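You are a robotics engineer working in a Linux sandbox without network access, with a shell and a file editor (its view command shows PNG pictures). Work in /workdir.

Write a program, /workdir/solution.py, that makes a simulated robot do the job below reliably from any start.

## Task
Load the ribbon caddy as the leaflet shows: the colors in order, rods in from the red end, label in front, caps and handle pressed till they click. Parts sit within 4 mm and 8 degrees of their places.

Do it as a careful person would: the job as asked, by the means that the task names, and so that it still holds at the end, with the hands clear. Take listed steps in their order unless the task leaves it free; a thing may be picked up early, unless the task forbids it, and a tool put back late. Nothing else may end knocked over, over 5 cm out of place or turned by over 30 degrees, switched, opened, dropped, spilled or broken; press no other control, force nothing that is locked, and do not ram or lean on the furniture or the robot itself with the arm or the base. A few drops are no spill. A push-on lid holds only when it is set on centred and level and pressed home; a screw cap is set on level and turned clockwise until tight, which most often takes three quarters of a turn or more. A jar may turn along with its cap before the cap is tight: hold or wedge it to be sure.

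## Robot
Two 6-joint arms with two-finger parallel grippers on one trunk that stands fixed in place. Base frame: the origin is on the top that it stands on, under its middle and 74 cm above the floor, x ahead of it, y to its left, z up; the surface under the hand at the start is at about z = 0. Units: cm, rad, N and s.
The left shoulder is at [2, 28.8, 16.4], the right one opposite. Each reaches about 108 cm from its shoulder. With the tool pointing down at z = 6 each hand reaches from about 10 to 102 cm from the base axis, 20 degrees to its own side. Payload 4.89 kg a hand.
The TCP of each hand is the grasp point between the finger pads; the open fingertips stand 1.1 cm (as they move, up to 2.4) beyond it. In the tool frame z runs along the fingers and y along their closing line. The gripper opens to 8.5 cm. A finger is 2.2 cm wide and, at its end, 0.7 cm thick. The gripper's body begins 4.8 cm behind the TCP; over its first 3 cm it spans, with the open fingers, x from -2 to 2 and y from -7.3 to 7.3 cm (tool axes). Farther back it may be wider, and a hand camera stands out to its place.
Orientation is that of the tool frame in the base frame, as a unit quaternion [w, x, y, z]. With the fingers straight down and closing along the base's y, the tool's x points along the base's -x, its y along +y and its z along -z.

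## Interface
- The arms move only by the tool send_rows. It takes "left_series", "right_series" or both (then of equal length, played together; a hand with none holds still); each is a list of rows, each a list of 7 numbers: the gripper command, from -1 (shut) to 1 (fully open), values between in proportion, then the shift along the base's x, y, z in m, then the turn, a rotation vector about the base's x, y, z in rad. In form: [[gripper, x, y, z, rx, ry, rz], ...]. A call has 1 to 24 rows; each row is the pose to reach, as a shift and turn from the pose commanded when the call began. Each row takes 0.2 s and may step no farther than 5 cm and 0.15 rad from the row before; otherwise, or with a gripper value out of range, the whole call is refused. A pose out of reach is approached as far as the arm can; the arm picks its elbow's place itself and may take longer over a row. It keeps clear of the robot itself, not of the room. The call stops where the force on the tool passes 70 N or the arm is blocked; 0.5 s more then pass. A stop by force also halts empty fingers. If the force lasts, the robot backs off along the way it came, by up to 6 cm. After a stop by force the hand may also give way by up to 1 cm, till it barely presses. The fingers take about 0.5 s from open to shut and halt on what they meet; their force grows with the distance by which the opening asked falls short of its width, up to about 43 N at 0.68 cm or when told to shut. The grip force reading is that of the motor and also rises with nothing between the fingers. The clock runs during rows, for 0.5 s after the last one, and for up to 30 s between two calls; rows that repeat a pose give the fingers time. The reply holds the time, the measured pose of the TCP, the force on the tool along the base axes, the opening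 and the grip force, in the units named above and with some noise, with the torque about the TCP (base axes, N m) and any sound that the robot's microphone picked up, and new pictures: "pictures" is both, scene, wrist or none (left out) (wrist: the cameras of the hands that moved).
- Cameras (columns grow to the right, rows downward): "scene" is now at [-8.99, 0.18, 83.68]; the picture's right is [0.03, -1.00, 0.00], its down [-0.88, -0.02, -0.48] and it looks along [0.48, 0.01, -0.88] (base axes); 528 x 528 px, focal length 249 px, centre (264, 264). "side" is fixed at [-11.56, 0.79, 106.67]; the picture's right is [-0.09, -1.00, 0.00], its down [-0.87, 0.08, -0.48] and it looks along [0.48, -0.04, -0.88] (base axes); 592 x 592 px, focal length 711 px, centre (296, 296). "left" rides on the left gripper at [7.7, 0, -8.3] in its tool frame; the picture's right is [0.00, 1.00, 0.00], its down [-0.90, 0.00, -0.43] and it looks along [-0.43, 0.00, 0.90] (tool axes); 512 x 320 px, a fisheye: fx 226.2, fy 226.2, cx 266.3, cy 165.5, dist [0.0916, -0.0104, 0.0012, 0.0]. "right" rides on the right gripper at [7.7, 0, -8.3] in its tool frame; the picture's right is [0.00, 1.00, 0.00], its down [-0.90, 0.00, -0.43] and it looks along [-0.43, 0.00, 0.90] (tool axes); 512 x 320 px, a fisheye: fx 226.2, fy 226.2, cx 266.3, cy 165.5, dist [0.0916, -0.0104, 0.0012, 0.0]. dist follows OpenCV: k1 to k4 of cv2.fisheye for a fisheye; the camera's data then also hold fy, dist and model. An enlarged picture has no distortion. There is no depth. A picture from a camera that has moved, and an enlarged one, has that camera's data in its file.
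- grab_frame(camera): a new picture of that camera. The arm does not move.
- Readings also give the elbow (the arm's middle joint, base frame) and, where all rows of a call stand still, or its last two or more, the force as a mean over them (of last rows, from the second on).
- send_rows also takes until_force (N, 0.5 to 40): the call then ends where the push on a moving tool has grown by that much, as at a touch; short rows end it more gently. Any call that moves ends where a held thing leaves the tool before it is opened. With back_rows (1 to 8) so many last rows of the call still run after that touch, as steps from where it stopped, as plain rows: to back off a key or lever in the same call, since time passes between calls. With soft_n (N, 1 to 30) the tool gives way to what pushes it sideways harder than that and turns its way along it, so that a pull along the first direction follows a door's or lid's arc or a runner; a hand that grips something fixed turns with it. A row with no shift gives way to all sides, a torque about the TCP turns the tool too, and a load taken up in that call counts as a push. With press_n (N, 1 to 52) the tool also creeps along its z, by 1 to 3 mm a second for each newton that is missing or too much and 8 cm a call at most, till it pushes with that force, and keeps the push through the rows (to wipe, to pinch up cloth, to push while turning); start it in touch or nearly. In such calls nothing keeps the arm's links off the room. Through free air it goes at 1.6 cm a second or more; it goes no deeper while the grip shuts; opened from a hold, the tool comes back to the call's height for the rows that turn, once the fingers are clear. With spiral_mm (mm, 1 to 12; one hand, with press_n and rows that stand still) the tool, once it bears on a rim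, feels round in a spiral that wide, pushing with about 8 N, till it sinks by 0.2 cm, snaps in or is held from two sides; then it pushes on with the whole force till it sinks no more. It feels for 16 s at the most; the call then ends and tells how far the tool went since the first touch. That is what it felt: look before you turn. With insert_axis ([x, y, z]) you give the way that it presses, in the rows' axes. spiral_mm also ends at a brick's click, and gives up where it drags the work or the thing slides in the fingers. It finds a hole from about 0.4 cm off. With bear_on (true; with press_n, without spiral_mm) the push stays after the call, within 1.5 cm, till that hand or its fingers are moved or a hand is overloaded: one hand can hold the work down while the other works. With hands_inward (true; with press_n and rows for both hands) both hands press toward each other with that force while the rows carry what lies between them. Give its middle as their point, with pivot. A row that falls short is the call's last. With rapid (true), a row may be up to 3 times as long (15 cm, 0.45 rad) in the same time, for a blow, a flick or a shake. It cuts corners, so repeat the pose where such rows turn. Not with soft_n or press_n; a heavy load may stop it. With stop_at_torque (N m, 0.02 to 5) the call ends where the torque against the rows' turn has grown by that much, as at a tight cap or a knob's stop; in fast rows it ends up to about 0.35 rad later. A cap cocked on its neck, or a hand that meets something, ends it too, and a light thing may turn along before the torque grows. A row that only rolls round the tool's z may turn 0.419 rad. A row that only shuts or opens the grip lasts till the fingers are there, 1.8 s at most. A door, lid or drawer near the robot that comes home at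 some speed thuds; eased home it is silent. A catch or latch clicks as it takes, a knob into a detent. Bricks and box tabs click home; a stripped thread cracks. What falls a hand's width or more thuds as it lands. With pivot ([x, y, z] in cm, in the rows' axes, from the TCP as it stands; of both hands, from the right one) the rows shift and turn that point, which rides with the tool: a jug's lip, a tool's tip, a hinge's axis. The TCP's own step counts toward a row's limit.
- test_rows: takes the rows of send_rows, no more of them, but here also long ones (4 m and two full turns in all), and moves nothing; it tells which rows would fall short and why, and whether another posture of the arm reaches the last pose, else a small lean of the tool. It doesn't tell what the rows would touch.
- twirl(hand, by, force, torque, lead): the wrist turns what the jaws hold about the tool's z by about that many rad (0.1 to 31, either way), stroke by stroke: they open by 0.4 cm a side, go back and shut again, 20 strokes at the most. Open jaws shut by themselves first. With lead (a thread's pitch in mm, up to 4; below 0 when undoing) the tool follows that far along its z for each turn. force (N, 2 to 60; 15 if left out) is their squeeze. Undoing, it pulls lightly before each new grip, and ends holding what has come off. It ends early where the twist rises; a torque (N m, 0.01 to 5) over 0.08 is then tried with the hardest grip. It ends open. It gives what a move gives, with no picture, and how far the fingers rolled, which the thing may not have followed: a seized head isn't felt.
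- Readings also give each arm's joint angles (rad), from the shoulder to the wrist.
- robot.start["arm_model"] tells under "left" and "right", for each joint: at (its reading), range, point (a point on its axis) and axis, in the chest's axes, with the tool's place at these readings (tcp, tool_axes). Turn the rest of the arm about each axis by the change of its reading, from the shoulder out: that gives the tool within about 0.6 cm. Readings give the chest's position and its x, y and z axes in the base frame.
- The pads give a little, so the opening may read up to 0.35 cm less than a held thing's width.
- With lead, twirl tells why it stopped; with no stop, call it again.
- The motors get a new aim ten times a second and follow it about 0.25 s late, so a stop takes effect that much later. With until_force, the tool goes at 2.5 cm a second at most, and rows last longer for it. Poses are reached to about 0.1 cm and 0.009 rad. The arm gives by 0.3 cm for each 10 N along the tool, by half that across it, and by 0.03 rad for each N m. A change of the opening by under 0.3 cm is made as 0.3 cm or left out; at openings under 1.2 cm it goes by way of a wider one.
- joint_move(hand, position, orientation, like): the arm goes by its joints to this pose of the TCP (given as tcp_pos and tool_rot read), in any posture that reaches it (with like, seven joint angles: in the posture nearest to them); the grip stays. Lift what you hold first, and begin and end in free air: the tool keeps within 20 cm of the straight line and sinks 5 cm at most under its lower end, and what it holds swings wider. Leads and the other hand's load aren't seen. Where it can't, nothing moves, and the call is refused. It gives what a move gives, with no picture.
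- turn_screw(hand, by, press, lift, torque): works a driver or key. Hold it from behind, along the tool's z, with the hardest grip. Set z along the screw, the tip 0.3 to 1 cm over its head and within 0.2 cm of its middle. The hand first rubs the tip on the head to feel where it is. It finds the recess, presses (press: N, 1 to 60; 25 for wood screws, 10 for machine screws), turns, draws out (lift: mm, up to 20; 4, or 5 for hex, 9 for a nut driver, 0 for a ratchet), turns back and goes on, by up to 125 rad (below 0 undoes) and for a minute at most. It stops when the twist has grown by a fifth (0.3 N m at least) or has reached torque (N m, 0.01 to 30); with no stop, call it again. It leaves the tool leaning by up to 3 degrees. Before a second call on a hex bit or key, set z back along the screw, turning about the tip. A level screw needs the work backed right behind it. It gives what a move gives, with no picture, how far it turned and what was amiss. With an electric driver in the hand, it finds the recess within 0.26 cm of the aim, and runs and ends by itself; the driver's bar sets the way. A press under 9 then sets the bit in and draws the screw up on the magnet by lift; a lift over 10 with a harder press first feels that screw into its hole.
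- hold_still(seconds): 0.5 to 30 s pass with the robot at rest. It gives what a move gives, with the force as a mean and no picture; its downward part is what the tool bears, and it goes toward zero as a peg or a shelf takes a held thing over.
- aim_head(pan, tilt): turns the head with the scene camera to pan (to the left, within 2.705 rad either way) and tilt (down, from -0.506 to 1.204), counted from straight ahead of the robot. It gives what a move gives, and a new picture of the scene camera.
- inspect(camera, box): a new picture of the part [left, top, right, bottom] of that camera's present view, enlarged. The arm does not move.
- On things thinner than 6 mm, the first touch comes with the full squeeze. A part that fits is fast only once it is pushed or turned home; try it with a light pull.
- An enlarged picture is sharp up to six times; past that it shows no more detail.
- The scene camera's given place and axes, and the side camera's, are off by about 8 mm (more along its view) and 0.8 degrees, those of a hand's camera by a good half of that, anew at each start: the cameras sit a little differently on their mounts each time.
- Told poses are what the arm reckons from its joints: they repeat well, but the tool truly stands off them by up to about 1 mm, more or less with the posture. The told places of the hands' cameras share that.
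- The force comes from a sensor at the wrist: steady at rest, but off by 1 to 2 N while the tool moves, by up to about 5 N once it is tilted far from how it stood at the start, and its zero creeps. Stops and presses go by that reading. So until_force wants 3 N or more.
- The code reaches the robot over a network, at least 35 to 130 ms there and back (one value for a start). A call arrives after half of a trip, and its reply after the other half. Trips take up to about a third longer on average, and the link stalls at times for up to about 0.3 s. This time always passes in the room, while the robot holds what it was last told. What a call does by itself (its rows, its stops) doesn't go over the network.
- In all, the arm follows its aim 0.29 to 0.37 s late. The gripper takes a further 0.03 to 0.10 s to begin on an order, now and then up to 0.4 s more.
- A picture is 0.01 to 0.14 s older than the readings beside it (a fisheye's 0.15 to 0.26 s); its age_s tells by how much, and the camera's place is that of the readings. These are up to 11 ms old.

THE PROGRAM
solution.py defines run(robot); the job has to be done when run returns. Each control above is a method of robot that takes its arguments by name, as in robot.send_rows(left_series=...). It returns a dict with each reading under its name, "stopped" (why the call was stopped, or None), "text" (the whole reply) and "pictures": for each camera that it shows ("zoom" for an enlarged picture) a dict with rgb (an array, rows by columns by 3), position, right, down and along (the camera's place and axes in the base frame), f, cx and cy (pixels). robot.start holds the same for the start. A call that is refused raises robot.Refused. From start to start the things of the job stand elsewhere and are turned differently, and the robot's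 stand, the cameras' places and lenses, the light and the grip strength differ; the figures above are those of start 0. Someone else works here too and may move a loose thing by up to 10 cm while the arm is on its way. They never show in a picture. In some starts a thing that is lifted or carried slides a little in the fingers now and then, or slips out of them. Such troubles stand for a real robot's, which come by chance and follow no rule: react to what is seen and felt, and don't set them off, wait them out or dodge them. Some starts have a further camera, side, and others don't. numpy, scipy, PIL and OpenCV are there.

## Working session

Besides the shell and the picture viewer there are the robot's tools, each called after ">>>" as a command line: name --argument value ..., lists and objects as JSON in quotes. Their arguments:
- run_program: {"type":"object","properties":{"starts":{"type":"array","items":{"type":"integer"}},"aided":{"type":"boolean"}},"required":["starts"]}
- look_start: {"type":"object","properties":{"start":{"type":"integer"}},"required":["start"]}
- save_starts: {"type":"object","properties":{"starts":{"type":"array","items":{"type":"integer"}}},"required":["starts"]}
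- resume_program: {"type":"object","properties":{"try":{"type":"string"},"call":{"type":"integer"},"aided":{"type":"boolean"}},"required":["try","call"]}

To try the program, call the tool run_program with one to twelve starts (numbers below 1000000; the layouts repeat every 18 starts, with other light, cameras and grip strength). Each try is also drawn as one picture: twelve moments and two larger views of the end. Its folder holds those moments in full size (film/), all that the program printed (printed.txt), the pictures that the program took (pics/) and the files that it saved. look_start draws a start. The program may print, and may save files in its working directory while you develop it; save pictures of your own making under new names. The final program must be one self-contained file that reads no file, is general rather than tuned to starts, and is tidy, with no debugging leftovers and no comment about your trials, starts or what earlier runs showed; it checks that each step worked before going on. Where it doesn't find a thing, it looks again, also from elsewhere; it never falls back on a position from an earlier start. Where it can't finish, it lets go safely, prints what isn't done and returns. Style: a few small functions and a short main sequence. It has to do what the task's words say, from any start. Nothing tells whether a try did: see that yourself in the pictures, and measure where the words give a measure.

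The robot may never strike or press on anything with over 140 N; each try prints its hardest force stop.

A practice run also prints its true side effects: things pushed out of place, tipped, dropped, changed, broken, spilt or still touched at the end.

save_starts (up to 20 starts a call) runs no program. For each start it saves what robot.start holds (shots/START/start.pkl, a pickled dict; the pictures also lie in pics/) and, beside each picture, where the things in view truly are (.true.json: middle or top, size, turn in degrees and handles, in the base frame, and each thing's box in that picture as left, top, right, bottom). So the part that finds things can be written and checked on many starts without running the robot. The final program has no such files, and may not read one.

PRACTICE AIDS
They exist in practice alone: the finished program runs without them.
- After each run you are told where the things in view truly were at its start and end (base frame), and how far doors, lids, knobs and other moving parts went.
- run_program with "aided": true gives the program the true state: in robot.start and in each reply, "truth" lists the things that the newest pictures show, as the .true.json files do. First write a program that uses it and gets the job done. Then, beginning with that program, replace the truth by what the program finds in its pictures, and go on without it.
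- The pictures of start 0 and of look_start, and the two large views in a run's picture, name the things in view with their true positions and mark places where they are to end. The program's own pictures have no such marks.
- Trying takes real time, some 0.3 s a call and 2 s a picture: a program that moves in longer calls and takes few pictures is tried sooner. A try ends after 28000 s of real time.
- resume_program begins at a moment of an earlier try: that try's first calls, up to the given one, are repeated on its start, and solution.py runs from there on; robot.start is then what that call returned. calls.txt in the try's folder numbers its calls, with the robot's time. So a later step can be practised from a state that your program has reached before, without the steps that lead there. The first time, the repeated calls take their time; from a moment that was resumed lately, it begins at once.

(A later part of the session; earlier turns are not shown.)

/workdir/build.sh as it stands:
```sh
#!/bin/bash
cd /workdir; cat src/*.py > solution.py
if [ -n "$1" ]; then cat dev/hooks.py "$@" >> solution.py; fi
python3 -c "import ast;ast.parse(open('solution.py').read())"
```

View /workdir/tmp/a.png

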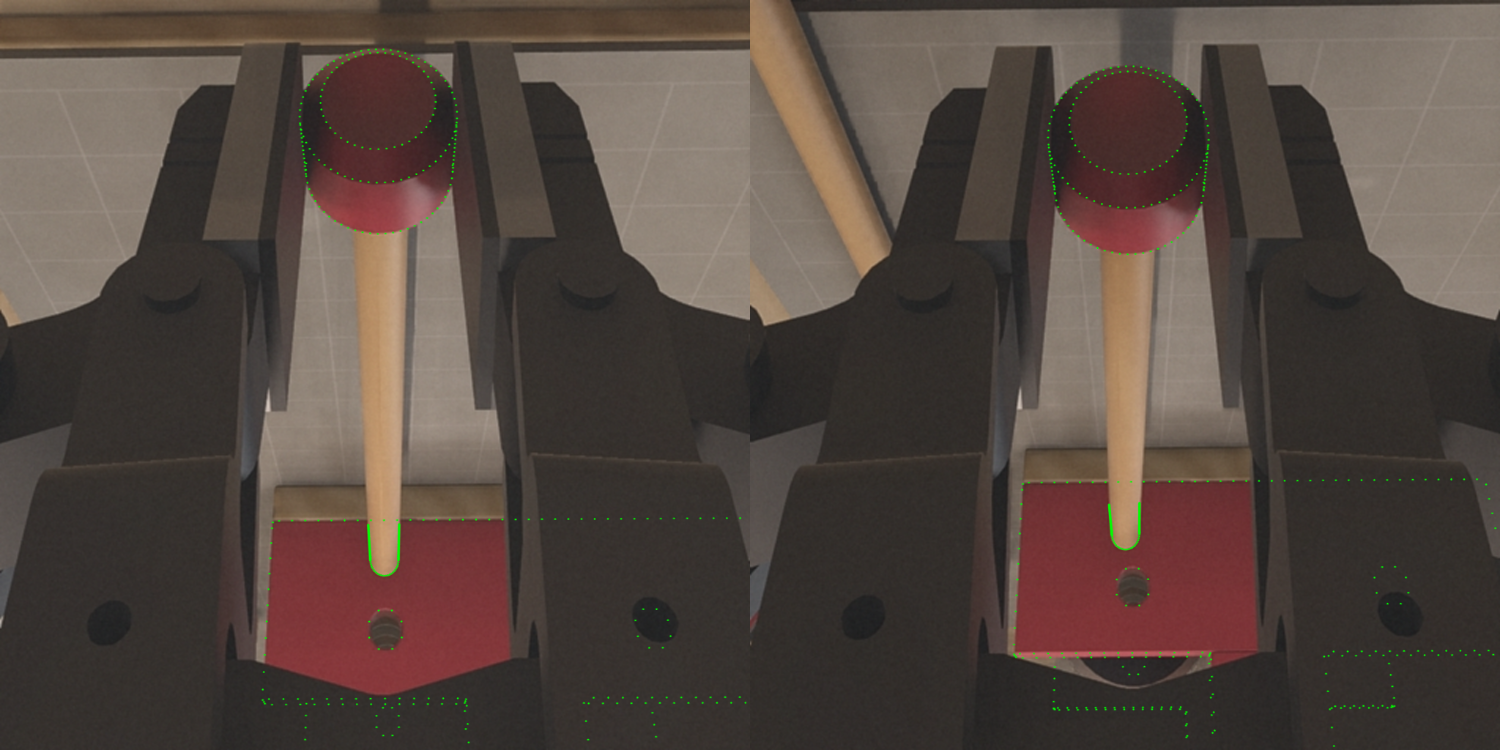

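```bash
cd /workdir && ./build.sh && wc solution.py && awk 'length>120' solution.py && python3 -c "import ast;ast.parse(open('solution.py').read())" && diff -r src tmp/src_059; grep -n "open(\|truth\|pickle\|savez\|imwrite" solution.py | head
```

```text
 1774 10592 82770 solution.py
diff -r src/k_top.py tmp/src_059/k_top.py
123c123
<     height = hand.push(shift(-2.8 * Z) @ start, 3.5) - 0.7
---
>     height = hand.push(shift(-2.8 * Z) @ start, 3.5) - 0.8
```

```bash
cd /workdir && sed -n 1,520p solution.py
```

```text
"""Loads the ribbon caddy: reels, rods, caps, handle and label, in the leaflet's order.

Lengths are in cm and poses are 4 x 4 matrices. The caddy's frame has its origin on the table
under the caddy's middle, x toward its back, y toward its white end and z up.
"""
import contextlib
import itertools
import math
from collections import namedtuple

import cv2
import numpy as np
from numpy.linalg import inv, norm
from scipy.ndimage import map_coordinates
from scipy.optimize import least_squares
from scipy.spatial.distance import cdist
from scipy.spatial.transform import Rotation

X, Y, Z = np.eye(3)
SAME = np.eye(4)


class Trouble(Exception):
    """A step did not go as it should."""


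class NoWay(Trouble):
    """A pose can't be reached through free air."""


# ---------------------------------------------------------------- poses

def unit(vector):
    return np.asarray(vector, float) / norm(vector, axis=-1, keepdims=True)


def frame(axes, origin=(0, 0, 0)):
    pose = np.eye(4)
    pose[:3, :3], pose[:3, 3] = axes, origin
    return pose


def shift(vector):
    return frame(np.eye(3), vector)


def turn(axis, degrees):
    return frame(Rotation.from_rotvec(unit(axis) * math.radians(degrees)).as_matrix())


def twist(motion):
    """The pose for a shift and a rotation vector, six numbers in all."""
    return frame(cv2.Rodrigues(np.array(motion[3:], float))[0], motion[:3])


def rotvec(pose):
    return Rotation.from_matrix(pose[:3, :3]).as_rotvec()


def apply(pose, points):
    return np.asarray(points, float) @ pose[:3, :3].T + pose[:3, 3]


def placed(pose, origin):
    """The same axes at another origin."""
    return frame(pose[:3, :3], origin)


def raised(pose, height):
    return placed(pose, [*pose[:2, 3], max(height, pose[2, 3])])


def apart(a, b):
    return norm(a[:3, 3] - b[:3, 3])


def pointing(z, x, origin=(0, 0, 0)):
    """The pose with this z axis and its x axis as near to x as can be."""
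    y = unit(np.cross(z, x))
    return frame(np.column_stack([np.cross(y, unit(z)), y, unit(z)]), origin)


def angle(a, b):
    return math.degrees(math.acos(np.clip(unit(a) @ unit(b), -1, 1)))


# ---------------------------------------------------------------- shapes

Solid = namedtuple("Solid", "pose half round")


def box(x, y, z):
    spans = np.array([x, y, z], float)
    return Solid(shift(spans.mean(1)), np.ptp(spans, axis=1) / 2, False)


def cylinder(radius, z0, z1):
    return Solid(shift([0, 0, (z0 + z1) / 2]), np.array([radius, radius, abs(z1 - z0) / 2]), True)


def moved(solids, pose):
    return [solid._replace(pose=pose @ solid.pose) for solid in solids]


def skin(solids):
    """Points all over these solids' bounding boxes."""
    clouds = []
    for pose, half, _ in solids:
        marks = [np.linspace(-1, 1, int(min(2.5 + 2 * size, 8))) for size in half]
        grid = np.stack(np.meshgrid(*marks), -1).reshape(-1, 3)
        clouds.append(apply(pose, grid[np.abs(grid).max(1) == 1] * half))
    return np.vstack(clouds)


def clearance(solids, points):
    """Each point's distance from the nearest solid, negative inside one."""
    nearest = np.full(points.shape[:-1], 99.0)
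    for pose, half, is_round in solids:
        local = np.abs((points - pose[:3, 3]) @ pose[:3, :3])
        if is_round:
            local[..., 0], local[..., 1] = np.hypot(local[..., 0], local[..., 1]), 0
        excess = local - half
        nearest = np.minimum(nearest, norm(np.maximum(excess, 0), axis=-1) + np.minimum(excess.max(-1), 0))
    return nearest


def gap(solids, points):
    """The least distance between these solids and points, or 3 if it is more."""
    ranges = cdist([solid.pose[:3, 3] for solid in solids], points).min(1)
    return min(3, clearance([solid for solid, to in zip(solids, ranges) if to < norm(solid.half) + 3], points).min())


def hidden(solids, points, eye):
    """Which points a solid hides from the eye."""
    result = np.zeros(len(points), bool)
    for pose, half, is_round in solids:
        start = (points - pose[:3, 3]) @ pose[:3, :3]
        ray = (eye - points) @ pose[:3, :3] + 1e-9
        ends = np.stack([(side * (half - 0.02) - start) / ray for side in (-1, 1)])
        enter, leave = np.maximum(ends.min(0).max(1), 0), np.minimum(ends.max(0).min(1), 1)
        if is_round:
            nearest = -(start * ray)[:, :2].sum(1) / (ray * ray)[:, :2].sum(1)
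            closest = start + np.clip(nearest, enter, leave)[:, None] * ray
            leave[norm(closest[:, :2], axis=1) > half[0] - 0.02] = -1
        result |= enter < leave
    return result


def ring(radius, z):
    turns = np.linspace(0, 2 * np.pi, 97)
    return np.column_stack([radius * np.cos(turns), radius * np.sin(turns), np.full(97, z)])


def prism(profile, y0, y1):
    """The edges of an (x, z) profile drawn out along y."""
    faces = [np.array([(x, y, z) for x, z in [*profile, profile[0]]]) for y in (y0, y1)]
    return faces + [np.array(pair) for pair in zip(faces[0][1:], faces[1][1:])]


def box_edges(x, y, z):
    return prism([(x[0], z[0]), (x[1], z[0]), (x[1], z[1]), (x[0], z[1])], *y)


def along(paths, pitch):
    """Evenly spread points on these paths, and the paths' directions there."""
    points, tangents = [], []
    for path in paths:
        steps = np.diff(path, axis=0)
        marks = np.r_[0, np.cumsum(norm(steps, axis=1))]
        count = math.ceil(marks[-1] / pitch)
        stations = (np.arange(count) + 0.5) * marks[-1] / count
        points.append(np.column_stack([np.interp(stations, marks, column) for column in path.T]))
        tangents.append(unit(steps)[np.searchsorted(marks, stations) - 1])
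    return np.vstack(points), np.vstack(tangents)


class Shape:
    """A thing's solids and the edges that show in a picture of it. Round solids lie on its z axis."""

    def __init__(self, solids, edges, pitch):
        self.solids, self.pitch = solids, pitch
        self.points, self.tangents = along(edges, pitch)
        self.middle = (self.points.min(0) + self.points.max(0)) / 2

    def outline(self, eye):
        """The points and directions of the edges and flanks that are seen from the eye."""
        flanks = []
        for pose, half, is_round in self.solids:
            if is_round and norm(eye[:2]) > 1.2 * half[0]:
                for side in (-1, 1):
                    bearing = math.atan2(eye[1], eye[0]) + side * math.acos(half[0] / norm(eye[:2]))
                    x, y = half[0] * math.cos(bearing), half[0] * math.sin(bearing)
                    flanks.append(apply(pose, [(x, y, -half[2]), (x, y, half[2])]))
        points, tangents = self.points, self.tangents
        if flanks:
            points, tangents = (np.vstack(pair) for pair in zip((points, tangents), along(flanks, self.pitch)))
        seen = ~hidden(self.solids, points, eye)
        return points[seen], tangents[seen]


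# ---------------------------------------------------------------- the kit

MAT_TOP = 0.8
WALL_IN, WALL_OUT, WALL_TOP = 8.85, 9.85, 6.2
POST_TOP, NOTCH_FLOOR = 11.4, 10.0
ROW_X, ROD_Z, POCKET_PITCH = 3.8, 4.6, 3.3
SLOT_X, SLOT_TOP, LABEL_Z = -7.8, 2.4, 2.9
HEAD_HALF, ROD_TIP = 0.8, 21.6
ROD_HOME = -WALL_OUT - HEAD_HALF
ALONG_ROW = turn(X, -90)

# The leaflet's rows, each from the red end to the white one.
BACK_ROW = ("black", "yellow", "green", "blue", "purple")
FRONT_ROW = ("brown", "orange", "red", "pink", "white")


def caddy_shape():
    half = [(7.2, 1.8), (7.2, WALL_TOP), (1.6, WALL_TOP), (1.6, POST_TOP), (0.58, POST_TOP),
            (0.43, POST_TOP - 0.15), (0.43, NOTCH_FLOOR)]
    profile = half + [(-x, z) for x, z in reversed(half)]
    holder = ((-8.4, -7.2), (-3.4, 3.4), (MAT_TOP, SLOT_TOP))
    solids = [box((-7.2, 7.2), (-WALL_OUT, WALL_OUT), (MAT_TOP, 1.8)), box(*holder)]
    edges = box_edges(*holder)
    edges += [np.array([(SLOT_X + x, y, SLOT_TOP) for y in (-2.85, 2.85)]) for x in (-0.15, 0.15)]
    for side in (-1, 1):
        wall = (side * WALL_IN, side * WALL_OUT)
        solids += [box((-7.2, 7.2), wall, (1.7, WALL_TOP)), box((-1.6, 1.6), wall, (6, NOTCH_FLOOR)),
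                   box((0.43, 1.6), wall, (9.8, POST_TOP)), box((-1.6, -0.43), wall, (9.8, POST_TOP)),
                   box((side * 1.6, side * 6), (-8.7, 8.7), (1.7, 3.1))]
        edges += prism(profile, *wall)
        edges += [apply(shift([x, y, ROD_Z]) @ ALONG_ROW, ring(0.5, 0)) for x in (-ROW_X, ROW_X) for y in wall]
    return Shape(solids, edges, 0.4)


def handle_shape():
    """Only the ends of the handle have edges sharp enough to measure by."""
    edges = []
    for end in (-1, 1):
        edges += box_edges((-0.4, 0.4), (8.75 * end, WALL_OUT * end), (-0.7, 0.7))[1:]
        edges += [np.array([(x, y * end, z) for y in (6.7, 8.5)]) for x in (-0.81, 0.81) for z in (-0.5, 0.5)]
        edges += [np.array([(x, 8.72 * end, z) for x in (-0.6, 0.6)]) for z in (-0.55, 0.55)]
    return Shape([box((-0.81, 0.81), (-8.72, 8.72), (-0.55, 0.55)),
                  box((-0.4, 0.4), (-WALL_OUT, WALL_OUT), (-0.7, 0.7))], edges, 0.06)


def label_ink(points):
    """How red the label is at these points of either face: its frame, its heart and its lettering."""
    y, z = np.abs(points[..., 1]), points[..., 2]
    line = np.exp(-(np.maximum(y - 2.625, np.abs(z) - 1.52) / 0.04) ** 2)
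    return line + (np.hypot(y, z + 0.75) < 0.27) + 0.3 * ((y < 1.9) & (np.abs(z - 0.4) < 0.4))


CADDY = caddy_shape()
HANDLE = handle_shape()
CARD, CARD_STAND = ((-0.1, 0.1), (-2.8, 2.8), (-1.7, 1.7)), ((-0.9, 0.9), (-3.4, 3.4), (-2, -0.8))
LABEL = Shape([box(*CARD)], box_edges(*CARD) + box_edges(CARD[0], (-2.57, 2.57), (-1.47, 1.47)), 0.15)
LABEL_FACE = np.stack(np.meshgrid(0, np.linspace(*CARD[1], 113), np.linspace(*CARD[2], 69)), -1)[:, 0]
STANDING_LABEL = Shape([box(*CARD), box(*CARD_STAND)], box_edges(*CARD) + box_edges(*CARD_STAND), 0.15)
REEL = Shape([cylinder(2.5, 0.72, 0.9), cylinder(2.5, -0.9, -0.72), cylinder(2.3, -0.72, 0.72)],
             [ring(radius, z * side) for radius, z in ((0.8, 0.9), (1.25, 0.9), (2.25, 0.9), (2.5, 0.9), (2.5, 0.72))
              for side in (-1, 1)], 0.25)
ROD = Shape([cylinder(1.0, -0.5, HEAD_HALF), cylinder(0.4, HEAD_HALF, ROD_TIP - 0.3)],
            [ring(0.72, -HEAD_HALF), ring(1.0, -0.5), ring(1.0, HEAD_HALF), ring(0.25, ROD_TIP)], 0.15)
ROD_HEAD = Shape(ROD.solids[:1], [ring(0.72, -HEAD_HALF), ring(1.0, -0.5), ring(1.0, HEAD_HALF)], 0.1)
ROD_END = Shape([cylinder(0.39, -4, -0.3)], [ring(0.39, -0.3)], 0.05)
ROD_STUB = Shape([cylinder(0.39, -1, -0.3)], [ring(0.39, -0.3), ring(0.27, 0)], 0.04)
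ROD_STANDS = [box((-1.6, 0), (-1.1, 1.1), (z - 0.5, z + 0.5)) for z in (4.25, 17.05)]
HOLE = Shape([], [ring(0.5, 0)], 0.04)
CAP = Shape([cylinder(1.0, -0.8, 0.55)], [ring(0.94, -0.8), ring(0.97, 0.62)], 0.1)
LEAFLET = Shape([box((0.1, 12), (-21, 21), (0, 30))], prism([(0, 0), (0, 30)], -21, 21), 1.0)
WALLS = [box((35, 60), (-150, 150), (0, 150)), box((-100, 60), (65.5, 90), (0, 150))]
MAST = box((-12, 6), (-4, 4), (0, 100))


def fingertip(opening):
    """How far the fingertips stand beyond the TCP."""
    return 1.06 + 5.715 * (math.sqrt(1 - ((opening / 2 - 0.53) / 5.715) ** 2) - 0.759)


def gripper(opening):
    """The hand in the tool frame: pads, fingers, knuckles, body, wrist and camera."""
    tip, pad = fingertip(opening), opening / 2
    spans = [((-2, 2), (-5.6 - pad * 0.4, 5.6 + pad * 0.4), (-7.8, -4.8)), ((-3.6, 3.6), (-3.9, 3.9), (-17, -7.8)),
             ((-6, 6), (-6, 6), (-31, -17)), ((6, 10.5), (-2, 2), (-12, -7.6))]
    for side in (-1, 1):
        spans += [((-width, width), (side * pad, side * (pad + thickness)), z)
                  for width, thickness, z in ((1.1, 0.7, (tip - 3.75, tip)), (1.1, 1.2, (tip - 4.6, tip - 1.3)),
                                              (1.75, 3.2, (-4.8, tip - 4.5)))]
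    return [box(*span) for span in spans]


def pinch(site, lean, width, depth):
    """The tool's pose for gripping at a site whose z is the way in, y the closing line and x the camera's side.

    The hand leans toward its camera by lean degrees, and its pads reach depth beyond the site's origin.
    """
    sine, cosine = math.sin(math.radians(lean)), math.cos(math.radians(lean))
    x = (1.1 - depth * abs(sine)) * np.clip(lean / 45, -1, 1)
    z = fingertip(width) + (1.1 * abs(sine) - depth - x * sine) / cosine
    return site @ turn(Y, -lean) @ shift([-x, 0, -z])


# ---------------------------------------------------------------- seeing

Fit = namedtuple("Fit", "pose quality")


class View:
    """An undistorted picture, the pose of its camera and the solids known to stand in the way."""

    def __init__(self, rgb, pose, focal, centre, blockers=(), white=1):
        self.rgb, self.pose, self.focal, self.centre, self.white = rgb, pose, focal, np.array(centre), white
        self.blockers = [solid for solid in blockers if clearance([solid], pose[:3, 3]) > 2]
        self.size = np.array(rgb.shape[1::-1])
        self.smooth = cv2.GaussianBlur(np.sqrt(rgb.astype(np.float32) * 255), (0, 0), 0.9)

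    def project(self, local):
        """The pixels of points that are given in the camera's frame."""
        return local[..., :2] / np.maximum(local[..., 2:], 0.1) * self.focal + self.centre

    def pixels(self, points):
        return self.project(apply(inv(self.pose), points))

    def ground(self, pixels, height):
        """Where the rays through these pixels meet a level plane."""
        rays = np.insert((pixels - self.centre) / self.focal, 2, 1, axis=-1) @ self.pose[:3, :3].T
        return self.pose[:3, 3] + rays * (height - self.pose[2, 3]) / rays[..., 2:]

    def shows(self, points, margin=3):
        pixels = self.pixels(points)
        inside = ((pixels > margin) & (pixels < self.size - margin)).all(1)
        return inside & ~hidden(self.blockers, points, self.pose[:3, 3])

    def colour(self, points):
        """The median colour at these points as a share of white; not a number where too few of them show."""
        pixels = np.round(self.pixels(points[self.shows(points)])).astype(int)
        if len(pixels) < 0.25 * len(points):
            return np.full(3, np.nan)
        return (np.median(self.rgb[pixels[:, 1], pixels[:, 0]], axis=0) + 4.0) / self.white

    def facing(self, plane, half, scale):
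        """The picture as a camera would take it that faces this plane squarely, in pixels of scale cm."""
        eye = apply(inv(plane), self.pose[:3, 3])
        count = int(2 * half / scale)
        pose = plane @ frame(np.diag([1, -1, -1]), eye)
        centre = count / 2 + np.array([eye[0], -eye[1]]) / scale
        steps = (np.arange(count) - count / 2) * scale
        grid = apply(plane, np.stack([*np.meshgrid(steps, -steps), np.zeros((count, count))], -1))
        source = self.pixels(grid).astype(np.float32)
        shrink = self.focal * scale / norm(eye)
        rgb = cv2.GaussianBlur(self.rgb, (0, 0), 0.4 * shrink) if shrink > 1.2 else self.rgb
        rgb = cv2.remap(rgb, source[..., 0], source[..., 1], cv2.INTER_LINEAR, borderMode=cv2.BORDER_REPLICATE)
        view = View(rgb, pose, eye[2] / scale, centre)
        view.valid = ((source > 0) & (source < self.size - 1)).all(-1)
        return view

    def trace(self, shape, relative):
        """The visible outline of a shape at this pose in the camera's frame: points, pixels and normals."""
        points, tangents = shape.outline(inv(relative)[:3, 3])
        pixels = self.project(apply(relative, points))
        heading = self.project(apply(relative, points + 0.01 * tangents)) - pixels
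        keep = ((pixels > 3) & (pixels < self.size - 3)).all(1)
        keep &= norm(heading, axis=1) > 0.001 * self.focal / norm(relative[:3, 3])
        keep &= ~hidden(self.blockers, apply(self.pose @ relative, points), self.pose[:3, 3])
        return points[keep], pixels[keep], unit(heading[keep])[:, ::-1] * (1, -1)

    def edges_near(self, pixels, normals, reach):
        """How far along each normal the likeliest edge lies, and whether there is one."""
        offsets = np.arange(-reach - 1, reach + 1.01, 0.5)
        profile = 0
        for aside in (-2, 0, 2):
            spots = (pixels + aside * normals[:, ::-1] * (1, -1))[:, None] + normals[:, None] * offsets[:, None]
            spots = spots.astype(np.float32)
            profile += cv2.remap(self.smooth, spots[..., 0], spots[..., 1], cv2.INTER_LINEAR,
                                 borderMode=cv2.BORDER_REPLICATE) / 3
        slope = norm(profile[:, 2:] - profile[:, :-2], axis=2)
        before, here, after, offsets = slope[:, :-2], slope[:, 1:-1], slope[:, 2:], offsets[2:-2]
        peaks = np.where((here > before) & (here >= after) & (here > 2.5), here, 0)
        choice = np.arange(len(pixels)), (np.minimum(peaks, 25) * np.exp(-(offsets / reach) ** 2)).argmax(1)
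        bend = np.minimum(before - 2 * here + after, -1e-6)
        return offsets[choice[1]] + np.clip(0.25 * ((before - after) / bend)[choice], -0.5, 0.5), peaks[choice] > 0

    def edge_field(self):
        """Each pixel's edge direction as a doubled angle, of a length that saturates with the contrast."""
        dx, dy = (cv2.Sobel(self.smooth, cv2.CV_32F, *order, scale=1 / 8) for order in ((1, 0), (0, 1)))
        field = np.stack([(dx * dx - dy * dy).sum(2), (2 * dx * dy).sum(2)], -1)
        return field / ((dx * dx + dy * dy).sum(2, keepdims=True) + 12) * self.valid[..., None]


def scan(shape, view, poses, radius, scale, plane):
    """The matches for a shape that lies like one of these poses, shifted in a plane by up to radius; the best first."""
    flat = view.facing(plane, radius + 1.2 * norm(shape.points, axis=1).max(), scale)
    field = flat.edge_field()
    reach = int(radius / scale)
    scores = np.full((len(poses), 2 * reach + 1, 2 * reach + 1), -1, np.float32)
    for score, pose in zip(scores, poses):
        _, pixels, normals = flat.trace(shape, inv(flat.pose) @ pose)
        if len(pixels) < 12:
            continue
        spots = np.round(pixels).astype(int)
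        low, size = spots.min(0), np.ptp(spots, axis=0) + 1
        stencil = np.zeros((size[1], size[0], 2), np.float32)
        doubled = np.column_stack([normals[:, 0] ** 2 - normals[:, 1] ** 2, 2 * normals.prod(1)])
        np.add.at(stencil, tuple((spots - low).T[::-1]), doubled / (len(spots) + 20))
        padded = np.pad(field, ((reach, reach), (reach, reach), (0, 0)))
        window = padded[low[1]:low[1] + size[1] + 2 * reach, low[0]:low[0] + size[0] + 2 * reach]
        score[:] = cv2.matchTemplate(window, stencil, cv2.TM_CCORR)
    peaks = scores.max(0)
    for _ in range(50):
        row, column = np.unravel_index(peaks.argmax(), peaks.shape)
        offset = plane[:3, :3] @ [(column - reach) * scale, (reach - row) * scale, 0]
        yield Fit(shift(offset) @ poses[scores[:, row, column].argmax()], float(peaks[row, column]))
        cv2.circle(peaks, (int(column), int(row)), int(1.5 / scale), -1, -1)


def refine(shape, views, relative, spread, reaches):
    """Adjusts the numbers x until the shape, at relative(x, view) from each camera, lies on the pictures' edges.

    Gives x and the share of the outline that found an edge.
    """
    x, spread = np.zeros(len(spread)), np.array(spread, float)
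    for reach in reaches:
        matches, wanted = [], 20
        for view in views:
            points, pixels, normals = view.trace(shape, relative(x * spread, view))
            if len(points):
                offsets, found = view.edges_near(pixels, normals, reach)
                matches.append((view, points[found], (pixels + offsets[:, None] * normals)[found], normals[found]))
                wanted += len(points)

        def misses(x):
            return np.concatenate([[]] + [
                ((view.project(apply(relative(x * spread, view), points)) - targets) * normals).sum(1)
                for view, points, targets, normals in matches])

        def cost(x):
            miss = misses(x) / (0.35 * reach)
            return np.r_[0.7 * np.sign(miss) * np.sqrt(np.log1p(miss ** 2)), x]

        x = least_squares(cost, x, max_nfev=12).x
    return x * spread, np.exp(-(misses(x) / 1.2) ** 2).sum() / wanted


def fit(shape, views, guess, spread, reaches=(6, 4, 3, 2), axes=None):
    """The pose near guess that suits the pictures. Spread tells how free it is along and about the axes."""
    pivot = placed(guess if axes is None else axes, guess[:3, 3])
    rest = inv(pivot) @ guess
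    to_camera = {view: inv(view.pose) @ pivot for view in views}
    x, quality = refine(shape, views, lambda x, view: to_camera[view] @ twist(x) @ rest, spread, reaches)
    return Fit(pivot @ twist(x) @ rest, quality)


def fit_print(_shape, views, guess, spread, _reaches=None, axes=SAME):
    """Like fit, for the label: goes by its red print. The quality is the share of the pattern that is explained."""
    view, pivot = views[0], placed(axes, guess[:3, 3])
    redness = np.minimum(np.log((view.smooth + 5) / np.sqrt(view.white)) @ [1, -2, 1], 0.6)
    face = LABEL_FACE + math.copysign(0.1, apply(inv(guess), view.pose[:3, 3])[0]) * X

    def posed(x):
        return pivot @ twist(x * spread) @ inv(pivot) @ guess

    def pattern(image, blur):
        image = cv2.GaussianBlur(image, (0, 0), blur).ravel()
        return unit(image - image.mean() + 1e-9)

    def misses(x, blur, ink):
        columns, rows = np.moveaxis(view.pixels(apply(posed(x), face)), 2, 0)
        return np.r_[pattern(map_coordinates(redness, [rows, columns], order=1, mode="nearest"), blur) - ink, 0.03 * x]

    x = np.zeros(6)
    for blur in (5, 2.5, 1.6):
        result = least_squares(misses, x, args=(blur, pattern(label_ink(face), blur)), max_nfev=12)
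        x = result.x
    return Fit(posed(x), max(0, 1 - result.cost) ** 2)


def best(fits):
    return max(fits, key=lambda one: one.quality)


def locate(shape, view, guess, radius, depth=0.001):
    """Finds a round shape that is seen roughly end on, within radius of the guess's axis."""
    plane = pointing(guess[:3, 2] * apply(inv(guess), view.pose[:3, 3])[2], guess[:3, 0], guess[:3, 3])
    rough = next(scan(shape, view, [guess], radius, 0.04, plane)).pose
    return fit(shape, [view], rough, [0.2, 0.2, depth, 0.001, 0.001, 0.001], (4, 3, 2))


# ---------------------------------------------------------------- the robot

DOWN = frame(np.diag([-1, 1, -1]))
FULL_OPENING, WRIST = 8.52, 24.2
JOINT_RADII = np.array([8.5, 8.5, 7, 7])


def attitude(yaw, lean):
    """The tool's axes, turned from straight down by yaw and leaning toward the camera's side."""
    return turn(Z, yaw) @ DOWN @ turn(Y, -lean)


def camera_pose(picture):
    return pointing(picture["along"], picture["right"], picture["position"])


def between(start, end, share):
    """A pose on the way from start to end; the turn never winds the wrist the long way round."""
    first, last = rotvec(start @ DOWN), rotvec(end @ DOWN)
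    origin = start[:3, 3] + share * (end[:3, 3] - start[:3, 3])
    return placed(twist([0, 0, 0, *(first + share * (last - first))]) @ DOWN, origin)


def steps(route, stride, swing=0.14):
    """The poses along a route, at most stride cm and swing rad apart."""
    poses = []
    for start, end in itertools.pairwise(route):
        turning = norm(rotvec(end @ DOWN) - rotvec(start @ DOWN))
        count = max(1, math.ceil(max(apart(start, end) / stride, turning / swing)))
        poses += [between(start, end, (index + 1) / count) for index in range(count)]
    return poses
```

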